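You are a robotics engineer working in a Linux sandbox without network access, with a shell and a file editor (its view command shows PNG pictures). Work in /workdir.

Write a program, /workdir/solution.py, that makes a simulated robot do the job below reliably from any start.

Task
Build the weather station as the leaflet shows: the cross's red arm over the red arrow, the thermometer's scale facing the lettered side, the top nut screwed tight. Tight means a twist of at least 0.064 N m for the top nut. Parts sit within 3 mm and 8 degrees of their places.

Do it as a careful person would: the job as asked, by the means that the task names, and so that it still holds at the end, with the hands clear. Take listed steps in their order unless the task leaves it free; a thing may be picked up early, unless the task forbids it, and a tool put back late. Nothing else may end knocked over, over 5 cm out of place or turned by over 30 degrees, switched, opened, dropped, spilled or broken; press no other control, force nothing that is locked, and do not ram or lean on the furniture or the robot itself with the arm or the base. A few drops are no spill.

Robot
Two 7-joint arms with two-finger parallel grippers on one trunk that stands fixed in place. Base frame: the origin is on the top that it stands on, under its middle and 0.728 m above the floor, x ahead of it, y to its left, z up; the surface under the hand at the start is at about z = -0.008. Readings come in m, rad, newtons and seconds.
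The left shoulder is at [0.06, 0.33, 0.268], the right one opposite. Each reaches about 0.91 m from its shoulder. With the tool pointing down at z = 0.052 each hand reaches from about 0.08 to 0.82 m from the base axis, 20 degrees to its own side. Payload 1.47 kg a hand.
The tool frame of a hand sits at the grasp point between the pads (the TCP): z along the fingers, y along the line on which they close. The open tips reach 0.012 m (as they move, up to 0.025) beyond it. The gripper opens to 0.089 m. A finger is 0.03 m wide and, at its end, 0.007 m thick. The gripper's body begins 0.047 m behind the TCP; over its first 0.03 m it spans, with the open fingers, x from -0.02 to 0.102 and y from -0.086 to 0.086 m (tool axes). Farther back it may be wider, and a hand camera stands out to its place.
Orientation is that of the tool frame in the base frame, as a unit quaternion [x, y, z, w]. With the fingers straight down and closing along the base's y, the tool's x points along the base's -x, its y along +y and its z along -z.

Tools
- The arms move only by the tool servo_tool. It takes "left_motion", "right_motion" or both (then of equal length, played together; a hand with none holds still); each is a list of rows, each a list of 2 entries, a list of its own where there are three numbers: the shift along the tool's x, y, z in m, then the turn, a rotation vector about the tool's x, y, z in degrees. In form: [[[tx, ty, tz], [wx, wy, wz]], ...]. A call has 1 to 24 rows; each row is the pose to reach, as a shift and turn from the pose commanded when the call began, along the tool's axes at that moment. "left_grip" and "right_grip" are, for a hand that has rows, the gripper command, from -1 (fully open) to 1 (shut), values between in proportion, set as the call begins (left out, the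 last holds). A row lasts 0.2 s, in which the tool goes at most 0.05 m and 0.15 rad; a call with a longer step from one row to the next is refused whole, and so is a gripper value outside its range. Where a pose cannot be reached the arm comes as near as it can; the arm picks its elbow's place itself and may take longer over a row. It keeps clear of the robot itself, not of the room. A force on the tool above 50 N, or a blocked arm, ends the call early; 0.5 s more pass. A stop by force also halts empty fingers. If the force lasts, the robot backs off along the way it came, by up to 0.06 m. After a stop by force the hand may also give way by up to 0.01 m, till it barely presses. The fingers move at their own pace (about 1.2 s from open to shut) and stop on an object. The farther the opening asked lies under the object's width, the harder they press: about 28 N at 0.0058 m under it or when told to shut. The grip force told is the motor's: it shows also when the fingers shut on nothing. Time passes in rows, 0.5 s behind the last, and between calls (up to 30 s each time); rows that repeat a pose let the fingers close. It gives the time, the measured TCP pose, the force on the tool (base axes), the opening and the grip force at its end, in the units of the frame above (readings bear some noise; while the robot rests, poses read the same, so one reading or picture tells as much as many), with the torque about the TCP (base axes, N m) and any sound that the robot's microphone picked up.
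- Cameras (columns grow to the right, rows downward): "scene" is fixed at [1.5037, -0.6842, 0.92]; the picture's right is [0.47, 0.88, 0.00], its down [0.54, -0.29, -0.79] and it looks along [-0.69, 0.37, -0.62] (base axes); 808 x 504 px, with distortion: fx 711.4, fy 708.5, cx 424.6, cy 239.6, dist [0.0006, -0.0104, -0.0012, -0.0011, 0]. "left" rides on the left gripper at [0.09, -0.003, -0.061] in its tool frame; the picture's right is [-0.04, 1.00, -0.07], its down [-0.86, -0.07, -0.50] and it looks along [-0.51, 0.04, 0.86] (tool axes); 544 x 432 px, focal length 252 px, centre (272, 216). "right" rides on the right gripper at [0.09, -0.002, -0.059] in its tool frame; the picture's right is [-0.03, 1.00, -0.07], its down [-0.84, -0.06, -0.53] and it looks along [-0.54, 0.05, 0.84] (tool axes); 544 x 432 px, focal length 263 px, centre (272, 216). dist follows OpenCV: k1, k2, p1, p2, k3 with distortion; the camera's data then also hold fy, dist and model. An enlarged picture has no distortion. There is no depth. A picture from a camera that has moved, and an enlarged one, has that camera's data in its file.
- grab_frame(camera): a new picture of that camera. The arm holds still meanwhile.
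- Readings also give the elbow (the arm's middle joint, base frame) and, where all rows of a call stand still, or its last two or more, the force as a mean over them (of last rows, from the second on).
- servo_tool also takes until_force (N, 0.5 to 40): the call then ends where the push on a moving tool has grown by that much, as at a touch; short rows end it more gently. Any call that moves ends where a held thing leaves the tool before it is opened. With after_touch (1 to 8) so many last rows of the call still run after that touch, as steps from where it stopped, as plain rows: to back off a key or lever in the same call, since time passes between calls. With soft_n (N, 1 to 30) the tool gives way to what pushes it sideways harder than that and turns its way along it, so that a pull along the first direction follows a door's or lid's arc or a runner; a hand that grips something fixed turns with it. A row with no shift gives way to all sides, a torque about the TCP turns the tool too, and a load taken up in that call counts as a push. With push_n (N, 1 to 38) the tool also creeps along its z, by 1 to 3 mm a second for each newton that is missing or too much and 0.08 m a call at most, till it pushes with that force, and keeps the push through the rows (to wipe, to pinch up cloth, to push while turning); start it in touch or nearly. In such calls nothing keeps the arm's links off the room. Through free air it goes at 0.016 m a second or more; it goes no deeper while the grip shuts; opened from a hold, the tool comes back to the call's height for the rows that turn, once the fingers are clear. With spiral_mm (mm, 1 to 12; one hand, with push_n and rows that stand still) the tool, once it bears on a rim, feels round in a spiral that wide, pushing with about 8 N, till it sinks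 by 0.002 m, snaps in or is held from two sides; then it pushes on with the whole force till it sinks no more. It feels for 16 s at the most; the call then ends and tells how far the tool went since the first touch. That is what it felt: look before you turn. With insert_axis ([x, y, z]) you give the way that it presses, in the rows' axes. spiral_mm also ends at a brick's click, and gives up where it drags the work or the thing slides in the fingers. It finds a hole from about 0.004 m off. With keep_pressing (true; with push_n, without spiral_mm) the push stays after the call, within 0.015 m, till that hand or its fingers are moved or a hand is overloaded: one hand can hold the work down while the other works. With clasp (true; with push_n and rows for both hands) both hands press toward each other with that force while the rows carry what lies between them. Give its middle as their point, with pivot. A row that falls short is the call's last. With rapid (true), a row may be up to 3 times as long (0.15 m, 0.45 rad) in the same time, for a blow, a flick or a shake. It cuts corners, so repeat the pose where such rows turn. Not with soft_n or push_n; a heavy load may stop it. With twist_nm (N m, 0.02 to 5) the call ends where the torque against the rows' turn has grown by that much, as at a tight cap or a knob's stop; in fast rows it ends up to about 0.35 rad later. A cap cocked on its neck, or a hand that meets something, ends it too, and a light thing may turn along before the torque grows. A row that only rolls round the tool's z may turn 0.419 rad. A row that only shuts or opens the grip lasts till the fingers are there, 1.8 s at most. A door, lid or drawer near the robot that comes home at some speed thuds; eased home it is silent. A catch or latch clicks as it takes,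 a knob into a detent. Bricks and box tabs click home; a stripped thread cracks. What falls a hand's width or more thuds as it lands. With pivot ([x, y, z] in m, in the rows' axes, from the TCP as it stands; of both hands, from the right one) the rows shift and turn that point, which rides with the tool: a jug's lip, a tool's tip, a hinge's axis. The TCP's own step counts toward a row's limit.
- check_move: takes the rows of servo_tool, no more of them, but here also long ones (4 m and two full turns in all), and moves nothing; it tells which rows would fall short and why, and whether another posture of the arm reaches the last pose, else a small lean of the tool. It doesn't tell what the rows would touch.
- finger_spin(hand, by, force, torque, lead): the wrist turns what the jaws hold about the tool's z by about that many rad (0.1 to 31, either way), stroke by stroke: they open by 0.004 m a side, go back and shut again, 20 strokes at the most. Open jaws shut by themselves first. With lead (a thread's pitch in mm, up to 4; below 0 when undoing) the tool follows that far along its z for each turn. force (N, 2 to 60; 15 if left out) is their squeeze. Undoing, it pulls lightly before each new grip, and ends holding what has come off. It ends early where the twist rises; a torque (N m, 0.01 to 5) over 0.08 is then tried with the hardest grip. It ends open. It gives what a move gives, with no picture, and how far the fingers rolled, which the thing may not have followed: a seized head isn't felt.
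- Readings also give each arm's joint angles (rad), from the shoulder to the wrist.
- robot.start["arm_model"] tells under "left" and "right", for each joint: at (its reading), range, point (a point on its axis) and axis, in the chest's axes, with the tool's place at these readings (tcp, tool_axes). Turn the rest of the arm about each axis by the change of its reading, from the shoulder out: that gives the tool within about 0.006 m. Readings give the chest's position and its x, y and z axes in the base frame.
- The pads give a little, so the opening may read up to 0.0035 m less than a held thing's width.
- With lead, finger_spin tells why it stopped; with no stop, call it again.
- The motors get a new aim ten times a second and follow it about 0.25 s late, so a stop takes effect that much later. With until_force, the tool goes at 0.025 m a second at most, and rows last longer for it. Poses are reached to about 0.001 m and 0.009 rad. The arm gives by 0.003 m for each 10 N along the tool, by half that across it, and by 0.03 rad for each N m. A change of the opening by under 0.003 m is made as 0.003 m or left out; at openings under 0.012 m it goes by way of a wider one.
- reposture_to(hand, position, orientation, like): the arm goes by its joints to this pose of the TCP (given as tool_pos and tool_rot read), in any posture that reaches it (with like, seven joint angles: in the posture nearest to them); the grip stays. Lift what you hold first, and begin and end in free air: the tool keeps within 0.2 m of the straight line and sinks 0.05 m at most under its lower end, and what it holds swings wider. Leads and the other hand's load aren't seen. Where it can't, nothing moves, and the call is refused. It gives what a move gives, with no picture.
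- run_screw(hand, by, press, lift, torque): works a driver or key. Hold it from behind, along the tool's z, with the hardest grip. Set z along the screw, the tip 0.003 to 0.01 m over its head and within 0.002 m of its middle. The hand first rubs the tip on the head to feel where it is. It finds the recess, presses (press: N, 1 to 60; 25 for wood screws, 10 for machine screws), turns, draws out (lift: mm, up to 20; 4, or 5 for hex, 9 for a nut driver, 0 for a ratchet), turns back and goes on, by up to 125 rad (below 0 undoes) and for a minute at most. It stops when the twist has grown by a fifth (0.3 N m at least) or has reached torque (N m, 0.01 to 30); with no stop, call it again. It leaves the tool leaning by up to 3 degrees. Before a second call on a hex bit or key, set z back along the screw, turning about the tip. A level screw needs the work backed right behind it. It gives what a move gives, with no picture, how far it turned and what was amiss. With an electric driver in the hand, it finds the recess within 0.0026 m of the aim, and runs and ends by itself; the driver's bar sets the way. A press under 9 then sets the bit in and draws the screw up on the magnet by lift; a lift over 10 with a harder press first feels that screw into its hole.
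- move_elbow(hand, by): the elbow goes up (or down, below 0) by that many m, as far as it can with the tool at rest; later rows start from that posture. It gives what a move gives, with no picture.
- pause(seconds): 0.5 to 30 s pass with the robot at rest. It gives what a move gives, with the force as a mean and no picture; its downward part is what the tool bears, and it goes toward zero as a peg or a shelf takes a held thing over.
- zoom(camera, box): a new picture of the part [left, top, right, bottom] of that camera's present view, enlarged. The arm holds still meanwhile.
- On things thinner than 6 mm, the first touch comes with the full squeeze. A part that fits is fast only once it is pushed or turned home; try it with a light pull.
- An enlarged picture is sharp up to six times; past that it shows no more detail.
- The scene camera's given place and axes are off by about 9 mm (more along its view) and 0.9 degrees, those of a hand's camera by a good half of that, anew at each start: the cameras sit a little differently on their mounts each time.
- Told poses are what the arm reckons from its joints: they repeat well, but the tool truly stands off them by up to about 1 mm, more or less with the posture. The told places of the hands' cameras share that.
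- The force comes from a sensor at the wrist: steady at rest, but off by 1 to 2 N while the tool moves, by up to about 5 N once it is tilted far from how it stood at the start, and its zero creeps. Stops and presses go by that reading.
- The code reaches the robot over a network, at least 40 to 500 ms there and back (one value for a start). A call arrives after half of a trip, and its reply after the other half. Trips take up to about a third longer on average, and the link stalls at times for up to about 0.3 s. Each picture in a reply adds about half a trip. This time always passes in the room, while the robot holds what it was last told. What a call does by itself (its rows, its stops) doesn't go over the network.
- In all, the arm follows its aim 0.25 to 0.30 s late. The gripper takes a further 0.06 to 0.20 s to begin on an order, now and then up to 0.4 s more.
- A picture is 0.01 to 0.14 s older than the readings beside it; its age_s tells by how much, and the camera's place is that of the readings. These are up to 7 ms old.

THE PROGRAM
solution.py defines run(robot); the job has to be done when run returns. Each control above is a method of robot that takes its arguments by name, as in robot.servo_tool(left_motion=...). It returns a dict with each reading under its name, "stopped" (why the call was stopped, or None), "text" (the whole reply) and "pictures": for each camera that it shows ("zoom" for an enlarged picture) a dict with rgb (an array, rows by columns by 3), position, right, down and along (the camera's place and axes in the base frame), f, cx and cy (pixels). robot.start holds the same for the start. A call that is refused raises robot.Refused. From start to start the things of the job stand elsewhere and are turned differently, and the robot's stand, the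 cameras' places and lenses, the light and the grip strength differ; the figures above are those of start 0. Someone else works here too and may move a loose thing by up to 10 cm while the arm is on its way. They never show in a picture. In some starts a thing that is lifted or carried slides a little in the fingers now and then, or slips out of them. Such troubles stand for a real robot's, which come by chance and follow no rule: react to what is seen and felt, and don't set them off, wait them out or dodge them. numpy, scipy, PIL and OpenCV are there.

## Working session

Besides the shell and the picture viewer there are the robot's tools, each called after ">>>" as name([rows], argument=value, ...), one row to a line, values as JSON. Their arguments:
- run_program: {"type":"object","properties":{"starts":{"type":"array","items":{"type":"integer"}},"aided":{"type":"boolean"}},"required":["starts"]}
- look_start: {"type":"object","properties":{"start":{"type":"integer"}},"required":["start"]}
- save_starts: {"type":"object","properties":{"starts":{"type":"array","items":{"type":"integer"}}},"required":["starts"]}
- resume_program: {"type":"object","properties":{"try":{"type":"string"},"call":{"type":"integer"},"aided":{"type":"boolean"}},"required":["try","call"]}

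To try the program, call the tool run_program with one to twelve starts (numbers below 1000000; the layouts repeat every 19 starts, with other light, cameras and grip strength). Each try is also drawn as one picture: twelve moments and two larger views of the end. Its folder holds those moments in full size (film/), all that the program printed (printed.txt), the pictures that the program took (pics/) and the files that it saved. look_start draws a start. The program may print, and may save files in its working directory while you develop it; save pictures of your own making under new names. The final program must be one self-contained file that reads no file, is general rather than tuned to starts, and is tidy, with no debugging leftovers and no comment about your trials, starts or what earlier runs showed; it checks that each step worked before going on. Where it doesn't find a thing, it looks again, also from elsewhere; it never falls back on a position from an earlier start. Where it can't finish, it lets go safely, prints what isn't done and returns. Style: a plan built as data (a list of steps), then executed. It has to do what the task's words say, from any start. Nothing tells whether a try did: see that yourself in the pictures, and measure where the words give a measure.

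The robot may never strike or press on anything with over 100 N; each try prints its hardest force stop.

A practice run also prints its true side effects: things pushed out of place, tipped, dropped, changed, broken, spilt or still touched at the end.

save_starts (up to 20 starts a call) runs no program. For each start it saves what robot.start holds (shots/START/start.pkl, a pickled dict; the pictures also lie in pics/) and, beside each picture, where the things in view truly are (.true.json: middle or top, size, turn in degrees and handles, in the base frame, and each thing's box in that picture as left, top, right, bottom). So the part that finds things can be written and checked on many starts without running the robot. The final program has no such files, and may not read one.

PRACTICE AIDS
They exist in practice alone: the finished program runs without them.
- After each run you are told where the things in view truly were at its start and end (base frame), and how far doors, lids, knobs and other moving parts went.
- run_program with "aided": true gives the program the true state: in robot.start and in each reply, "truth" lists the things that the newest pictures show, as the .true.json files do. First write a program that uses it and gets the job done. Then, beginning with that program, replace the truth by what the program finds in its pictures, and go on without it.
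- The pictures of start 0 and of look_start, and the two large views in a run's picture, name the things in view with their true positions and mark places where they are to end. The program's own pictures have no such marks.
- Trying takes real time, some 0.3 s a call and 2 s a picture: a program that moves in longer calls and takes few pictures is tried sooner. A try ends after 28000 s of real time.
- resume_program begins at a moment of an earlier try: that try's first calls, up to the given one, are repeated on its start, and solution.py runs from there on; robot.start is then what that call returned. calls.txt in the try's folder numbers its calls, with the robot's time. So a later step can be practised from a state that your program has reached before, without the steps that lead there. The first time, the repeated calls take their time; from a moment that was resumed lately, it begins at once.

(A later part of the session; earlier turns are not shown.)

```bash
cd /workdir && cat src/80_builder.py
```

```text
# ---------------------------------------------------------------------------
# The builder: carries out the plan, and checks each step.
# ---------------------------------------------------------------------------

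ATTEMPTS = 12
PLACE_TOLERANCE, TURN_TOLERANCE = 3 * MM, 7
SWAY = 0.02     # how far a thing that stands in the base may lean, in rad
PECKS = 14
SPOTS = block(*[np.arange(-3.5, 3.6, 0.25) * MM] * 2, [0])     # where a socket may truly lie, from where it is seen
HITS = ramp(cdist(SPOTS, SPOTS), 0.9 * MM, 0.1 * MM)           # how likely an aim at one spot finds it at another


class Builder:
    def __init__(self, robot):
        self.link = Link(robot)
        self.arms = [Arm(self.link, side) for side in ("left", "right")]
        self.site = Site(self.arms)
        self.eyes = Eyes(self.link, self.site)
        self.things = self.site.things

    # Moving about.

    def travel(self, arm, goal, *onward):
        """Takes the tool to the goal, in a posture that also suits the poses that come after it."""
        path = self.site.route(arm, goal)
        arm.swivel_to(self.site.swivel_for(arm, [*path, *onward]))
        arm.follow(path)
        if arm.load:
            arm.load.pose = arm.tool @ arm.held

    def park(self, arm):
        if norm(origin(arm.tool) - origin(arm.rest)) > 0.02:
            self.travel(arm, arm.rest)
            arm.swivel_to(REST_SWIVEL)

    def employ(self, arm):
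        """Gives the site to this arm, whose camera is calibrated on the base the first time."""
        for other in self.arms:
            if other is not arm:
                self.park(other)
        if arm.board is None:
            views = []
            for tool in self.site.varied_lookouts(arm, origin(self.site.base), 4):
                self.travel(arm, tool)
                views.append(self.eyes.look(arm.camera, self.things["base"].corners, 0.03))
            base = self.eyes.calibrate(views, BASE, (0.005, 0.5), (0.02, 2))
            arm.board = base @ inv(self.site.base) @ self.things["board"].pose
        scene = self.eyes.outlook(self.eyes.scene)
        scene.camera.correction = inv(scene.told) @ self.site.rebase(arm.board) @ scene.eye

    def nearest_arm(self, point):
        return min(self.arms, key=lambda arm: arm.reluctance(point))

    # Finding things.

    def note(self, thing, pose):
        thing.pose = pose
        name = f"{thing.name} holder"
        if thing.kind.holder and name not in self.things:
            self.things[name] = Thing(name, Kind(thing.kind.holder), pose)

    def survey(self):
        for arm in self.arms:
            arm.glide(shift(Z * max(0.34 - origin(arm.tool)[2], 0)) @ arm.tool)
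        for arm in self.arms:
            arm.reposture(arm.rest, REST_SWIVEL)
        view = self.eyes.panorama(self.eyes.scene, 3)
        found = self.site.search(self.things["base"], view, np.array([0.45, 0, 0]), 0.7)
        if not found:
            raise Trouble("the base is not in sight")
        self.things["base"].pose = self.things["board"].pose = levelled(found[0][1])
        self.site.rebase(self.eyes.calibrate([view], BASE + BOARD, (0.009, 0.9), (0.02, 2)))
        centre = origin(self.site.base) - BASE_HEIGHT * Z
        for thing in list(self.things.values()):
            if thing.pose is None and not thing.shape.clear:
                found = self.site.search(thing, view, centre, 0.65)
                if found and (thing.name in FIXTURES or found[0][0] > SURE and lean(found[0][1]) < 10):
                    self.note(thing, found[0][1])
        for thing in list(self.things.values()):
            if thing.pose is None:
                self.find(thing, centre, [view])

    def sweep(self, near):
        """New views of the site: from the scene camera with the arms away, then from the hands."""
        for arm in self.arms:
            self.park(arm)
        yield self.eyes.panorama(self.eyes.scene, 3)
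        spots = apply(self.site.base, block((-0.3, 0, 0.3), (-0.08, 0.14), [-BASE_HEIGHT]))
        for spot in [near, *sorted(spots, key=lambda spot: norm(spot - near))]:
            arm = self.nearest_arm(spot)
            self.employ(arm)
            for tool in self.site.varied_lookouts(arm, spot, 2):
                self.travel(arm, tool)
                yield self.eyes.panorama(arm.camera, 2)

    def find(self, thing, near, views=()):
        """Seeks a thing in the given views and then in new ones, until a close look bears it out."""
        thing.pose = None
        centre = origin(self.site.base) - BASE_HEIGHT * Z
        for view in itertools.chain(views, self.sweep(near)):
            for _, pose in self.site.search(thing, view, centre, 0.65)[:3]:
                relative = inv(view.eye) @ pose
                arm = self.nearest_arm(origin(pose))
                self.employ(arm)
                score, pose = self.visit(arm, thing, view.eye @ relative)
                if score > SEEN:
                    return self.note(thing, pose)
        raise Trouble(f"the {thing.name} is nowhere to be seen")

    def visit(self, arm, thing, guess):
        """Takes a close look at a thing with a hand's camera. Gives (agreement, pose)."""
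        self.travel(arm, self.site.best_lookout(arm, replace(thing, pose=guess)))
        view = self.eyes.look(arm.camera, apply(guess, thing.shape.corners), 0.03)
        return self.eyes.track(thing, guess, [view], 0.02)

    def look_round(self, arm, thing):
        """Corrects the poses of a thing's neighbours, as far as the hand's camera sees them."""
        for other in self.site.neighbours(thing):
            score, pose = self.eyes.track(other, other.pose, [self.eyes.look(arm.camera, other.corners, 0.02)], 0.008)
            if score > SEEN:
                other.pose = pose

    def inspect(self, thing):
        """Makes sure of a thing and its neighbours by a close look; seeks it if it is not there."""
        arm = self.nearest_arm(thing.middle)
        self.employ(arm)
        score, thing.pose = self.visit(arm, thing, thing.pose)
        if score < SEEN:
            return self.find(thing, thing.middle)
        self.look_round(arm, thing)

    def find_scale(self, thermometer):
        """Turns the belief about the thermometer so that its scale is on its -y."""
        side = self.eyes.scale_side(thermometer, self.eyes.look(self.eyes.scene, thermometer.corners, 0.02))
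        if not side:
            arm = self.nearest_arm(thermometer.middle)
            self.employ(arm)
            for tool in self.site.varied_lookouts(arm, thermometer.middle, 4):
                self.travel(arm, tool)
                if side := self.eyes.scale_side(thermometer, self.eyes.look(arm.camera, thermometer.corners, 0.02)):
                    break
            else:
                raise Trouble("the thermometer's scale is not to be made out")
        thermometer.pose = thermometer.pose @ turn(Z, 90 - 90 * side)

    # Taking things up and setting them down.

    def sight(self, arm, thing, views, span):
        """Adds a close view of a loose thing to the views and corrects its pose; seeks it if it has gone."""
        views.append(self.eyes.look(arm.camera, thing.corners, span + 0.005))
        score, pose = self.eyes.track(thing, thing.pose, views, span)
        if score < SEEN:
            self.find(thing, thing.middle, [self.eyes.panorama(arm.camera, 1)])
            raise Trouble(f"the {thing.name} was not where it had been")
        thing.pose = pose

    def grasp(self, thing, grip, goals, goal_costs, rise, upright=False):
        """Takes hold of a thing in a way that serves one of the goals. Gives the arm, or None if there is no way."""
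        plan = self.site.plan_transfer(thing, grip, goals, goal_costs, rise, upright)
        if plan is None:
            return None
        arm, grasp, opening = plan
        self.employ(arm)
        arm.set_opening(opening)
        self.travel(arm, thing.pose @ grasp @ shift(-STANDOFF * Z), thing.pose @ grasp)
        self.look_round(arm, thing)
        views = []
        for span, back in ((0.02, 0.035), (0.004, 0.012)):
            self.sight(arm, thing, views, span)
            if not np.isfinite(self.site.pick_effort(arm, thing, grasp[None], opening)[0]):
                raise Trouble(f"the {thing.name} has to be taken another way")
            arm.approach(thing.pose @ grasp @ shift(-max(back, (grip.depth + 12) * MM) * Z))
        thing.poor_grasps.append(arm.tool)
        arm.approach(thing.pose @ grasp)
        arm.set_opening(grip.opening(-grip.squeeze))
        if not arm.holds(grip):
            arm.set_opening(opening)
            raise Trouble(f"the jaws did not close on the {thing.name}")
        thing.poor_grasps.pop()
        arm.load, arm.grip, arm.held = thing, grip, inv(grasp)
        return arm

    def lift(self, arm):
        arm.glide(shift(self.site.way_out(arm.load) * Z) @ arm.tool, 0.008)

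    def release(self, arm, rise):
        """Lets go of the load and draws the hand up."""
        thing, arm.load = arm.load, None
        thing.pose = arm.tool @ arm.held
        arm.set_opening(arm.grip.opening(LET_GO))
        arm.glide(shift(rise * Z) @ arm.tool, 0.012)

    def set_down(self, arm, goals, goal_costs):
        thing, grasp = arm.load, inv(arm.held)
        tool = goals[np.argmin(goal_costs + self.site.put_effort(arm, thing, arm.grip, grasp, goals, 0.05))] @ grasp
        self.travel(arm, shift(0.05 * Z) @ tool, tool)
        arm.feel(shift(-5 * MM * Z) @ tool, 3)
        self.release(arm, 0.05)

    def fetch(self, step):
        """Gets hold of the step's part with a hand that can fit it, by way of other places if need be."""
        thing = self.things[step.part]
        if thing.pose is None:
            self.find(thing, origin(self.site.base))
        if thing.name == "thermometer":
            self.find_scale(thing)
        for attempt in range(4):
            seats, lifts, costs = self.site.ways_in(step)
            goals = shift(np.outer(lifts, Z)) @ seats
            if arm := self.grasp(thing, thing.kind.grips[0], goals, costs, step.way + HOVER, step.screwed):
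                return arm
            if attempt == 0:
                self.inspect(thing)
                continue
            places = self.site.free_places(thing, origin(self.site.base))
            arm = next(filter(None, (self.grasp(thing, grip, *places, 0.05) for grip in thing.kind.grips)), None)
            if arm is None:
                break
            self.lift(arm)
            self.set_down(arm, *places)
        raise Trouble(f"no arm can bring the {thing.name} to its place")

    # Fitting things.

    def choose_way_in(self, arm, step):
        """The seat, and the height above it to let go at, that suit the present grasp best."""
        seats, lifts, costs = self.site.ways_in(step)
        goals = shift(np.outer(lifts, Z)) @ seats
        costs = costs + self.site.put_effort(arm, arm.load, arm.grip, inv(arm.held), goals, step.way + HOVER)
        costs += 0.004 * abs(arm.to_polar(goals @ inv(arm.held))[:, 3] - arm.to_polar(arm.tool)[3])
        askew = step.screwed and lean(arm.held @ DOWNWARD) > 5
        if askew or arm.grip != arm.load.kind.grips[0] or not np.isfinite(costs.min()):
            self.set_down(arm, *self.site.free_places(arm.load, origin(arm.tool)))
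            raise Trouble(f"the {step.part} has to be taken anew")
        return seats[costs.argmin()], lifts[costs.argmin()]

    def sees_base(self, arm):
        base = self.things["base"]
        view = self.eyes.look(arm.camera, base.corners, 0.06)
        score, pose = lock_on(BASE, [base.pose], view, self.site.bodies(base), 0.06, 2 * MM)[0]
        return score > SEEN and norm(origin(pose) - origin(base.pose)) < 5 * MM

    def find_base(self):
        base = self.things["base"]
        for view in self.sweep(origin(base.pose)):
            if found := self.site.search(base, view, origin(base.pose) - BASE_HEIGHT * Z, 0.2):
                pose = levelled(found[0][1])
                if norm(apply(pose, BASE.corners) - base.corners, axis=1).max() < 4 * MM:
                    return
                self.site.move_base(pose)
                break
        raise Trouble("the base is not where it had been")

    def aim(self, arm, step):
        """Holds the part to either side of its socket and measures both. Gives its seat and where to let go."""
        thing, socket = arm.load, self.things[step.onto]
        seat, lift = self.choose_way_in(arm, step)
        hovers = shift((step.way + HOVER) * Z) @ seat @ inv(arm.held) @ shift(np.outer((0.02, -0.02, 0), Y))
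        roomy = np.isfinite(self.site.put_effort(arm, thing, arm.grip, np.eye(4), hovers, 0)) | (False, False, True)
        first, *others = hovers[roomy][:2]
        self.travel(arm, first, seat @ inv(arm.held))
        if not self.sees_base(arm):
            self.find_base()
            self.travel(arm, first)

        def look():
            marks = [origin(seat), apply_one(seat, step.way * Z), origin(arm.tool @ arm.held)]
            return self.eyes.look(arm.camera, np.array(marks), 0.03)

        views = [look()]
        before = arm.held
        arm.held = self.eyes.track_load(arm, [self.eyes.look(arm.camera, thing.corners, 0.012), *views])[1]
        if max(norm(apply_one(arm.held - before, point)) for point in (0 * Z, 0.05 * Z)) > 6 * MM:
            raise Trouble(f"the {thing.name} has moved in the fingers")
        for tool in others:
            arm.glide(tool, 0.01)
            views.append(look())
        move = self.eyes.track_socket(socket, views, arm) @ inv(socket.pose)
        return move @ seat @ turn(Z, -heading(move[:3, 0])), lift

    def insert(self, arm, step):
        """Lowers the part to its seat. Where it catches, it is lifted a little and tried at the next likeliest spot."""
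        seat, lift = self.aim(arm, step)
        enough = step.way + 3 * MM if step.screwed else max(step.free_way, lift + 2 * MM)
        end = step.way - 4 * MM if step.screwed else lift or -4 * MM

        def tool(spot, height):
            return seat @ shift(spot + height * Z) @ inv(arm.held)

        arm.glide(tool(0 * Z, step.way + HOVER - 5 * MM), 0.01)
        height, odds = step.way + 6 * MM, (1 + (norm(SPOTS, axis=1) / MM) ** 2) ** -2.5
        for _ in range(PECKS):
            spot = SPOTS[np.argmax(HITS @ odds)]
            arm.glide(tool(spot, height + 2 * MM), 0.008)
            if not arm.feel(tool(spot, max(end, step.free_way - 2 * MM)), 2.5, 0.7 * MM):
                arm.feel(tool(spot, end), 3.5)
            foot = origin(inv(seat) @ arm.tool @ arm.held)
            spot, height = foot * (1, 1, 0), foot[2]
            if not arm.holds(arm.grip):
                raise Trouble(f"the {step.part} has left the fingers")
            if height < enough:
                return seat
            odds *= 0.15 + ramp(norm(SPOTS - spot, axis=1) - step.play(height), -0.4 * MM, 0.2 * MM)
            arm.servo([tool(spot, height + 2 * MM)])
        raise Trouble(f"the {step.part} did not go home")

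    def screw_tight(self, arm):
        """Spins the nut down its thread. Tells whether it came tight."""
        for _ in range(5):
            reply = self.link.call("finger_spin", hand=arm.side, by=25, torque=NUT_TORQUE, lead=THREAD_PITCH)
            if reply["stopped"]:
                return "torque asked for" in reply["stopped"]
        return False

    def check(self, arm, step, seat):
        """Looks whether the part sits where it should."""
        thing = self.things[step.part]
        view = self.eyes.look(arm.camera, apply(seat, thing.shape.corners), 0.025)
        score, pose = self.eyes.track_seated(thing, seat, view)
        off = inv(seat) @ pose
        aside = norm(apply_one(off, thing.shape.middle) - thing.shape.middle)
        sway = SWAY * (apply_one(seat, thing.shape.middle) - origin(self.site.base))[2]
        turned = abs(heading(off[:3, 0])) if len(step.turns) == 1 else 0
        if score < SEEN or aside > PLACE_TOLERANCE + sway or max(lean(off), turned) > TURN_TOLERANCE:
            raise Trouble(f"the {thing.name} does not sit in its place")
        thing.pose = pose

    def carry_out(self, step):
        thing, socket = self.things[step.part], self.things[step.onto]
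        arm, seat = next((arm for arm in self.arms if arm.load), None), None
        if arm is None:
            arm = self.fetch(step)
            if step.screwed and norm(apply_one(socket.pose, max(step.ledges) * MM * Z) - origin(thing.pose)) < 0.012:
                seat = self.site.ways_in(step)[0][0]
            else:
                self.lift(arm)
        if seat is None:
            seat = self.insert(arm, step)
        loose = step.screwed and not self.screw_tight(arm)
        self.release(arm, (apply_one(seat, (step.way + HOVER) * Z) - origin(arm.tool @ arm.held))[2])
        if loose:
            raise Trouble(f"the {thing.name} did not come tight")
        self.check(arm, step, seat)
        thing.fitted = True

    def recover(self):
        """Draws the hands clear after a trouble, and seeks what they have lost."""
        for arm in self.arms:
            lost = arm.load if arm.load and not arm.holds(arm.grip) else None
            rise = min(origin(self.site.base)[2] + 0.2 - origin(arm.tool)[2], 0.13) if self.site.base is not None else 0
            if rise > 0.01:
                arm.servo(arm.line(shift(rise * Z) @ arm.tool, 0.01))
            if lost:
                arm.load = None
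                self.find(lost, origin(arm.tool) * (1, 1, 0))

    def persist(self, task, *arguments):
        for attempt in range(ATTEMPTS):
            self.site.daring = ramp(attempt, 1, 4)
            try:
                if attempt:
                    self.recover()
                task(*arguments)
                return True
            except Trouble as trouble:
                print(f"Trouble: {trouble}")
        return False

    def stand_clear(self):
        for arm in self.arms:
            if arm.load:
                self.set_down(arm, *self.site.free_places(arm.load, origin(arm.tool)))
            self.park(arm)

    def build(self):
        if self.persist(self.survey):
            for step in PLAN:
                if not self.persist(self.carry_out, step):
                    self.persist(self.recover)
                    break
                print(f"The {step.part} is in its place.")
            self.persist(self.stand_clear)
        undone = [step.part for step in PLAN if not self.things[step.part].fitted]
        print(f"Not fitted: {', '.join(undone)}." if undone else "The weather station is built.")


def run(robot):
    Builder(robot).build()
```

```bash
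cd /workdir && cat src/00_head.py src/50_plan.py src/60_site.py
```

```text
"""Builds the weather station of the leaflet with two arms, a scene camera and two hand cameras."""

import itertools
from dataclasses import dataclass, field, replace
from functools import cached_property, lru_cache

import cv2
import numpy as np
from numpy.linalg import inv, norm
from scipy.ndimage import gaussian_filter1d, maximum_filter
from scipy.spatial import ConvexHull
from scipy.spatial.distance import cdist
from scipy.spatial.transform import Rotation

# ---------------------------------------------------------------------------
# The kit and the plan. Lengths are in millimetres and angles in degrees here.
# ---------------------------------------------------------------------------

ANY_WAY = tuple(range(0, 360, 15))
SQUARE = (0, 90, 180, 270)


@dataclass(frozen=True)
class Grip:
    point: tuple                    # the point of the thing that lies between the pads
    width: float
    depth: float                    # how far the finger tips reach past that point
    headings: tuple = ANY_WAY       # the directions that the tool's x may have on the thing
    offsets: tuple = (0, -8, 8)     # where the point may lie along the pads
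    squeeze: float = 8              # how far under the width the jaws are told to go
    rolls: bool = False             # the thing can turn about its axis as the pads close
    banks: tuple = (0,)             # how the pads may stand aslant to its faces

    def opening(self, spare):
        return (self.width + spare) * MM

    @lru_cache(maxsize=None)
    def grasps(self, shape):
        """Tool poses in the shape's frame, and what each costs for being leant or off centre; cheapest first."""
        direction, tilt, bank, offset = block(self.headings, range(-60, 61, 10), self.banks, self.offsets).T
        back = self.depth * MM - tip_reach(self.opening(0))
        tools = (shift(np.multiply(self.point, MM)) @ turn(Z, direction) @ turn(Y, tilt) @ turn(X, bank) @ DOWNWARD
                 @ shift(np.outer(offset * MM, X) + back * Z))
        costs = 0.15 * (abs(tilt) + abs(bank)) + 0.2 * abs(offset)
        boxes = gripper_boxes(self.opening(4 + max(self.banks) / 2))
        fits = box_gaps(tools, boxes, as_balls(shape.cloud)) > MM
        order = np.argsort(costs[fits], kind="stable")
        return tools[fits][order], costs[fits][order]


@dataclass(frozen=True, eq=False)
class Kind:
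    shape: Shape
    spot: tuple = None              # colour, point and radius of the patch that gives it away in a picture
    grips: list = ()                # the first is the one to fit it with; the others only bring it within reach
    period: int = 360               # the turn after which it looks the same; 0 if it is round
    rests: tuple = (0,)             # the turns about its x in which it can lie
    play: float = 0.3               # how far it may lean where it stands
    holder: Shape = None            # the block that it comes in

    @cached_property
    def packed(self):
        return self.shape + self.holder if self.holder else self.shape


@dataclass(frozen=True)
class Step:
    part: str
    onto: str                       # the thing that takes the part; the figures are in its frame
    seat: tuple                     # where the part's foot ends
    ledges: dict                    # the heights at which its foot may catch on the way in, and its play there
    turns: tuple = ANY_WAY          # how the part may be turned against the base
    slides: bool = False            # it may be let go short of its seat, and slides home
    screwed: bool = False

    @property
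    def way(self):
        """The metres from the first ledge to the seat."""
        return (max(self.ledges) - self.seat[2]) * MM

    @property
    def free_way(self):
        """The metres above the seat from which nothing can hold the part up."""
        return (min(self.ledges) - self.seat[2] - 4.5) * MM

    def play(self, height):
        """The metres of play at the ledge that lies nearest to so many metres above the seat."""
        return self.ledges[min(self.ledges, key=lambda ledge: abs(ledge - self.seat[2] - height / MM))] * MM


FIXTURES = {
    "base": Kind(BASE, ("green", (0, 0, 0), 50)),
    "board": Kind(BOARD),
    "leaflet": Kind(LEAFLET, ("green", (120, -72, 44), 35)),
}

SPACERS = Kind(SPACER, ("black", (0, 0, 8), 9), [Grip((0, 0, 12), 18, 5)], period=0, rests=(0, 90))
CUPS = [Grip(tuple(apply_one(turn(Z, angle), (53, -5, 14))), 14, 6, (angle, angle + 180)) for angle in (0, 120, 240)]
FINS = [Grip((x, 0, z), 3, 4, (0, 180), (0,), banks=(-20, 0, 20)) for x, z in ((48, 11), (-56, 15))]

# Large things come first, so that they are known when small ones of their colour are sought.
PARTS = {
    "thermometer": Kind(THERMOMETER, ("amber", (0, 0, 10), 22), [Grip((0, 0, 79), 8, 11, (0, 180))],
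                        play=1.5, holder=THERMOMETER_HOLDER),
    "mast": Kind(MAST, ("amber", (0, 0, 10), 25), [Grip((0, 0, 130), 8, 25, rolls=True)],
                 period=90, play=1.5, holder=MAST_HOLDER),
    "funnel": Kind(FUNNEL, ("blue", (0, 0, 22), 25), [Grip((0, 0, 26), 54.8, 7, squeeze=6)],
                   period=0, rests=(0, 60, 180)),
    "rotor": Kind(ROTOR, ("yellow", (0, 0, 12), 12),
                  [Grip((0, 0, 12), 24, 6, tuple(range(0, 360, 60)), (-12, -9, -6, 6, 9, 12), rolls=True), *CUPS],
                  period=120),
    "vane": Kind(VANE, ("red", (0, 0, 10), 12),
                 [Grip((0, 0, 11), 24, 5, (-15, 0, 15, 165, 180, 195), rolls=True), *FINS]),
    "cross": Kind(CROSS, ("red", (0, 48, 4), 9), [Grip((0, 0, 13), 26, 4, SQUARE, (0, -6, 6))]),
    "tube": Kind(TUBE, ("striped", (0, 0, 42), 20), [Grip((0, 0, 63), 40, 13, squeeze=6)], period=0, rests=(0, 90)),
    "nut": Kind(NUT, ("blue", (0, 0, 10), 13), [Grip((0, 0, 10), 25.5, 5)], period=30),
    "lower spacer": SPACERS,
    "upper spacer": SPACERS,
}

ROD = {150: 1.2, 142.5: 0.5}

# The base's y points along the red arrow. So does the cross's red arm, and the thermometer's scale is on its -y.
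PLAN = [
    Step("mast", "base", (0, 0, -18), {0: 0.7}, SQUARE),
    Step("cross", "mast", (0, 0, 60), {150: 2.5, 76: 0.7}, (0,), slides=True),
    Step("lower spacer", "mast", (0, 0, 76), ROD, slides=True),
    Step("vane", "mast", (0, 0, 92), ROD, slides=True),
    Step("upper spacer", "mast", (0, 0, 108), ROD, slides=True),
    Step("rotor", "mast", (0, 0, 124), ROD, slides=True),
    Step("nut", "mast", (0, 0, 142), {150: 1}, screwed=True),
    Step("tube", "base", (-105, 0, -18), {0: 0.6}),
    Step("funnel", "tube", (0, 0, 65), {75: 0.6}),
    Step("thermometer", "base", (105, 0, -18), {0: 0.55}, (0,)),
]

NUT_TORQUE = 0.1    # N m
THREAD_PITCH = 1.25


# ---------------------------------------------------------------------------
# The site: where things are believed to be, and where an arm has room among them.
# ---------------------------------------------------------------------------

BASE_HEIGHT, BOARD_HEIGHT = 28 * MM, 9 * MM
TRUNK = np.array([(0, 0, 0.02, 0.065), (-0.02, 0, 0.09, 0.07)] + [(-0.01, 0, z, 0.04) for z in np.arange(0.15, 0.9, 0.04)])
STANDOFF, HOVER = 0.08, 0.03
LET_GO = 12     # the millimetres by which the jaws open to let go
SEEN, SURE = 0.62, 0.8


@dataclass(eq=False)
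class Thing:
    name: str
    kind: Kind
    pose: np.ndarray = None
    fitted: bool = False
    poor_grasps: list = field(default_factory=list)

    @property
    def shape(self):
        return self.kind.shape

    @property
    def middle(self):
        return apply_one(self.pose, self.shape.middle)

    @property
    def corners(self):
        return apply(self.pose, self.shape.corners)


class Site:
    def __init__(self, arms):
        self.arms = arms
        self.things = {name: Thing(name, kind) for name, kind in {**FIXTURES, **PARTS}.items()}
        self.daring = 0     # from 0 to 1: how much of their safety margins the arms give up

    @property
    def base(self):
        return self.things["base"].pose

    def known(self, *but):
        return [thing for thing in self.things.values() if thing.pose is not None and thing not in but]

    def bodies(self, *but):
        return [(thing.shape, thing.pose) for thing in self.known(self.things["board"], *but)]

    def outside(self, name, points):
        """How far points lie outside the footprint of the base or the board; below 0 inside."""
        shape, pose = self.things[name].shape, self.things[name].pose
        local = apply(inv(pose), np.reshape(points, (-1, 3))) - shape.middle
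        return (abs(local) - np.ptp(shape.corners, axis=0) / 2)[:, :2].max(1).reshape(np.shape(points)[:-1])

    def ground(self, points, margin=0.0):
        """The height of the base, the board or the table under each point."""
        return (origin(self.base)[2] - BASE_HEIGHT * (self.outside("base", points) > margin)
                - BOARD_HEIGHT * (self.outside("board", points) > margin))

    def floor(self, points):
        """The height that a hand keeps above: that of the ground, plus the tallest thing not yet found."""
        missing = [np.ptp(thing.shape.corners[:, 2]) for thing in self.things.values() if thing.pose is None]
        return self.ground(points, 2 * MM) + max(missing, default=0)

    def rebase(self, board):
        """Moves all beliefs along with the board to its better known pose. Gives that move."""
        move = board @ inv(self.things["board"].pose)
        for thing in self.known():
            thing.pose = move @ thing.pose
        return move

    def obstacles(self, arm, *but):
        clouds = [as_balls(apply(thing.pose, thing.shape.cloud), 7 * MM * (thing.name == "leaflet"))
                  for thing in self.known(self.things["board"], *but)]
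        return np.vstack([TRUNK, *clouds] + [other.at_rest for other in self.arms if other is not arm])

    def room(self, arm, tools, boxes, balls, least_ease=0):
        """For each tool pose: the arm's ease, the gap round the gripper and the gap round the links."""
        joints, ease = arm.postures(tools)
        hand_gap, link_gap = np.zeros((2, len(tools)))
        live = ease >= least_ease
        if live.any():
            corners = np.vstack([block(*box) * (1, side, 1) for box in boxes for side in (-1, 1)])
            corners = apply(tools[live], corners)
            hand_gap[live] = np.minimum(box_gaps(tools[live], boxes, np.vstack([balls, arm.column])),
                                        (corners[..., 2] - self.floor(corners)).min(1))
            link_gap[live] = ball_gaps(arm.link_balls(joints[live]), balls)
        return ease, hand_gap, link_gap

    def effort(self, arm, stations, opening, balls):
        """What it costs to pass through the stations (stacks of tool poses); infinite where it is not safe."""
        cost = np.zeros(len(stations[0]))
        for tools in stations:
            live = np.isfinite(cost)
            if live.any():
                ease, hand_gap, link_gap = self.room(arm, tools[live], gripper_boxes(opening), balls, 1 - self.daring / 2)
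                strain = 2 * ramp(ease, 4, 1) ** 2 + 4 * ramp(hand_gap, 5 * MM, MM) + 4 * ramp(link_gap, 0.04, 0)
                safe = (hand_gap > (1.5 - 1.4 * self.daring) * MM) & (link_gap > -8 * MM * self.daring)
                cost[live] = np.where(safe, np.maximum(cost[live], strain), np.inf)
        return cost

    def pick_effort(self, arm, thing, grasps, opening):
        tools = thing.pose @ grasps
        stations = [tools, tools @ shift(-STANDOFF * Z), tools @ shift(-0.025 * Z), shift(0.05 * Z) @ tools]
        cost = self.effort(arm, stations, opening, self.obstacles(arm))
        for poor in thing.poor_grasps:
            cost += 3 * (abs(tools[:, :3, 1] @ poor[:3, 1]) > 0.9)
        for i in np.flatnonzero(np.isfinite(cost)):
            cost[i] += 4 * self.hidden_share(thing, stations[1][i] @ arm.mount)
        return cost

    def put_effort(self, arm, thing, grip, grasp, goals, rise):
        tools = goals @ grasp
        stations = [tools, shift(rise * Z) @ tools, shift(0.025 * Z) @ tools]
        return self.effort(arm, stations, grip.opening(LET_GO), self.obstacles(arm, thing))

    def hidden_share(self, thing, eye):
        points = apply(thing.pose, thing.shape.skin[::50])
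        near = [other for other in self.known(thing, self.things["board"])
                if norm(other.middle - thing.middle) < other.shape.radius + 0.12]
        return np.mean(np.any([other.shape.hides(other.pose, origin(eye), points) for other in near], axis=0))

    def plan_transfer(self, thing, grip, goals, goal_costs, rise, upright=False):
        """The cheapest (arm, grasp, opening) that takes the thing to one of the goals, or None."""
        grasps, grasp_costs = grip.grasps(thing.shape)
        best, least = None, np.inf
        arms = sorted(self.arms, key=lambda arm: arm.reluctance(thing.middle))
        for level in np.unique(grasp_costs[:1] if upright else grasp_costs):
            group = grasps[grasp_costs == level]
            for arm, (spare, narrow) in itertools.product(arms, ((18, 0), (10, 1))):
                fixed = level + narrow + arm.reluctance(thing.middle)
                if fixed >= least:
                    continue
                opening = grip.opening(spare)
                costs = fixed + self.pick_effort(arm, thing, group, opening)
                for i in np.argsort(costs)[:2 if len(goals) > 20 else 8]:
                    if costs[i] < least:
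                        total = costs[i] + (goal_costs + self.put_effort(arm, thing, grip, group[i], goals, rise)).min()
                        if total < least:
                            best, least = (arm, group[i], opening), total - 0.3
        return best

    def ways_in(self, step):
        """The poses in which the step's part may end, the heights above them to let go at, and the costs."""
        socket = self.things[step.onto].pose
        turns, lifts = block(step.turns, (0, 4, 8, 11) if step.slides else (0,)).T
        seats = socket @ shift(np.multiply(step.seat, MM)) @ turn(Z, turns + heading(self.base[:3, 0]) - heading(socket[:3, 0]))
        return seats, lifts * MM, 0.1 * lifts

    def move_base(self, pose):
        """Moves the beliefs about the base and all that is built on it."""
        move = pose @ inv(self.base)
        for thing in self.known():
            if thing.fitted or thing.name == "base":
                thing.pose = move @ thing.pose

    def neighbours(self, thing):
        """The loose things and holders that stand within a finger's reach of this one."""
        return [other for other in self.known(thing) if other.name not in FIXTURES and not other.fitted
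                and norm((apply(other.pose, other.shape.cloud) - thing.middle)[:, :2], axis=1).min() < 0.06]

    def way_out(self, thing):
        """How far a thing has to go straight up to be free of what it stands in or on."""
        tops = [other.corners[:, 2].max() for other in self.known(thing)
                if norm((origin(other.pose) - origin(thing.pose))[:2]) < 0.02]
        return max([0.04] + [top - thing.corners[:, 2].min() + 0.02 for top in tops])

    def free_places(self, thing, near):
        """Upright poses on bare board from which an arm can go on to the base, and their costs."""
        grid = apply(self.base, block(np.arange(-0.36, 0.37, 0.02), np.arange(-0.15, 0.12, 0.02), [-BASE_HEIGHT]))
        radius = norm(thing.shape.corners[:, :2], axis=1).max()
        taken = np.vstack([apply(other.pose, other.shape.cloud) for other in self.known(thing, self.things["board"])])
        space = np.minimum(cdist(grid[:, :2], taken[:, :2]).min(1) - radius, 0.02 - self.outside("board", grid))
        reach = np.min([np.maximum(abs(norm((grid - arm.shoulder)[:, :2], axis=1) - 0.48),
                                   norm((origin(self.base) - arm.shoulder)[:2]) - 0.52) for arm in self.arms], axis=0)
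        costs = 3 * ramp(space, 0.07, 0.02) + 3 * norm(grid - near, axis=1) + 100 * ((space < 0.02) | (reach > 0.17))
        chosen = []
        for i in np.argsort(costs):
            if costs[i] < 100 and len(chosen) < 5 and all(norm(grid[i] - grid[j]) > 0.08 for j in chosen):
                chosen.append(i)
        turns = turn(Z, np.arange(0, 360, 30))
        return (shift(grid[chosen])[:, None] @ turns).reshape(-1, 4, 4), np.repeat(costs[chosen], len(turns))

    def lookouts(self, arm, point, distance):
        """Tool poses in free air from which the arm's camera looks at the point, from this far or farther."""
        direction, pitch, bank = block(range(0, 360, 30), (0, -20, 20), (0, -15, 15)).T
        for farther in (0, 0.06, 0.12, 0.2, 0.3):
            slant = 1 + 4 * farther
            tools = (shift(point) @ turn(Z, direction) @ DOWNWARD @ turn(Y, slant * pitch) @ turn(X, slant * bank)
                     @ shift(-apply_one(arm.mount, (distance + farther) * unit(np.array([0, -0.15, 1])))))
            ease, hand_gap, link_gap = self.room(arm, tools, gripper_boxes(FULL_OPENING), self.obstacles(arm), 2)
            tools = tools[(ease >= 2) & (np.minimum(hand_gap, link_gap) >= 0.035)]
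            if len(tools) >= 8:
                return tools
        raise Trouble(f"the {arm.side} arm has no place to look from")

    def varied_lookouts(self, arm, point, count):
        """Some lookouts that differ as much as they can, in the order of the wrist's roll."""
        tools = self.lookouts(arm, point, 0.28)
        apart = cdist(*[tools[:, :3, :3].reshape(-1, 9)] * 2)
        chosen = [apart.sum(1).argmin()]
        while len(chosen) < count:
            chosen.append(apart[chosen].min(0).argmax())
        return sorted(tools[chosen], key=lambda tool: arm.to_polar(tool)[3])

    def best_lookout(self, arm, thing):
        tools = self.lookouts(arm, thing.middle, 0.2 + thing.shape.radius)
        polar = arm.to_polar(tools)
        costs = 0.01 * norm(polar[:, 4:], axis=1) + 0.002 * abs(polar[:, 3] - arm.to_polar(arm.tool)[3])
        return tools[np.argmin(costs + [4 * self.hidden_share(thing, tool @ arm.mount) for tool in tools])]

    def route(self, arm, goal):
        """The lowest way for the tool to the goal that keeps well clear of everything."""
        boxes = gripper_boxes(arm.opening)
        if arm.load:
            load = apply(arm.held, arm.load.shape.corners)
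            load[:, 1] = abs(load[:, 1])
            boxes = np.vstack([boxes, [np.column_stack([load.min(0) * (1, 0, 1), load.max(0)])]])
        balls = self.obstacles(arm, arm.load)
        ends = np.array([arm.tool, goal])
        _, hand_ends, link_ends = self.room(arm, ends, boxes, balls, -1)
        farthest = arm.to_polar(ends)[:, 1].max()
        best, least = None, 0.012 + 0.02 * self.daring
        for height in np.arange(origin(ends)[:, 2].min(), 0.52, 0.035):
            for distance in [1] + [d for d in (0.58, 0.45) if d < farthest]:
                path = arm.swing(goal, height, distance)
                if arm.postures(path)[1][len(path) // 8:].min() <= 0:
                    continue
                _, hand_gap, link_gap = self.room(arm, path, boxes, balls, -1)
                away = 0.15 * cdist(origin(path), origin(ends))
                lack = max((np.minimum((hand_ends + away).min(1) - 3 * MM, 0.025) - hand_gap).max(),
                           (np.minimum((link_ends + away).min(1) - 3 * MM, 0.03) - link_gap).max())
                if lack <= 0:
                    return path
                if lack < least and min(3 * hand_gap.min(), link_gap.min()) > -8 * MM * self.daring:
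                    best, least = path, lack
        if best is None:
            raise Trouble(f"there is no clear way for the {arm.side} arm")
        return best

    def swivel_for(self, arm, path):
        """The swivel of the elbow to set out with, so that the shoulder and the links stay clear along a path."""
        swivels = np.array([arm.joints[2], 0.3, 0, -0.3, -0.6, -0.9, -1.2])
        starts, ease = arm.postures(np.tile(arm.tool, (len(swivels), 1, 1)), swivels)
        starts[0], ease[0] = arm.joints, 1
        tracks = arm.drift(starts, path)
        joints = tracks.reshape(-1, 7)
        gaps = ball_gaps(np.hstack([arm.link_balls(joints), arm.housing(joints)]), self.obstacles(arm, arm.load))
        strain = 400 * np.maximum(0.008 - gaps, 0) + 4 * ramp(arm.leeway(joints), 0.15, -0.1)
        costs = strain.reshape(tracks.shape[:2]).max(1) + (tracks[:, -1, 2] - WORK_SWIVEL) ** 2 + 0.7 * (swivels != swivels[0])
        return swivels[np.where(ease > 0, costs, np.inf).argmin()]

    def laid(self, shape, pose, point, view):
        """The pose moved along the sight of one of the shape's points until it stands on the ground."""
        pixel, attitude = view.project(apply_one(pose, point)), shift(-origin(pose)) @ pose
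        above = apply_one(attitude, point)[2] - apply(attitude, shape.corners)[:, 2].min()
        for _ in range(2):
            level = 0 if self.base is None else self.ground(apply_one(pose, shape.middle * Z))
            if shape is BASE and self.base is not None:
                level = origin(self.base)[2] - BASE_HEIGHT
            pose = shift(view.lands(pixel, level + above) - apply_one(attitude, point)) @ attitude
        return pose

    def search(self, thing, view, centre, extent):
        """Looks through a view for the thing, within the extent of the centre.
        Gives (agreement, pose) for each likely place, best first."""
        kind = thing.kind
        shape = kind.shape if f"{thing.name} holder" in self.things else kind.packed
        colour, anchor, radius = kind.spot[0], np.array(kind.spot[1]) * MM, kind.spot[2] * MM
        bodies = self.bodies(thing)

        def astray(points):
            if thing.name in FIXTURES:
                return 0
            return np.maximum(self.outside("board", points) - 0.08, 0)

        def examine(spot, rest):
            period = kind.period if rest % 180 == 0 else 360
            grain = max(shape.radius / 32 * (period > 0), 0.7 * MM)
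            guesses = shift(spot) @ turn(Z, np.arange(0, period or 1, 4)) @ turn(X, rest) @ shift(-anchor)
            score, pose = lock_on(shape, [self.laid(shape, guess, anchor, view) for guess in guesses],
                                  view, bodies, 1.6 * radius, grain)[0]
            if score < 0.7 * SEEN:
                return 0, pose
            pose = refine(shape, self.laid(shape, pose, shape.middle, view), [view], bodies,
                          (0.01, 0.01, 0.0005, 0.3, 0.3, 5 * (period > 0)), (3 * grain, 1.5 * grain, max(grain / 2, MM)))
            middle = apply_one(pose, shape.middle)
            if not view.shows(middle[None], bodies)[0] or view.shows(apply(pose, shape.skin), bodies).mean() < 0.5:
                return 0, pose
            return agreement(shape, pose, view, bodies) - 0.03 * (rest != 0) - 0.5 * astray(middle), pose

        spots = blobs(view, colour, radius, centre[2] + anchor[2] - shape.corners[:, 2].min(), centre, extent)
        spots = spots[view.shows(spots, bodies) & (astray(spots) < 0.17)]
        found = []
        for spot in spots[:8]:
            found.append(max((examine(spot, rest) for rest in kind.rests), key=by_score))
            if found[-1][0] > SURE and not shape.clear:
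                break
        return sorted((item for item in found if item[0] > SEEN), key=by_score, reverse=True)
```

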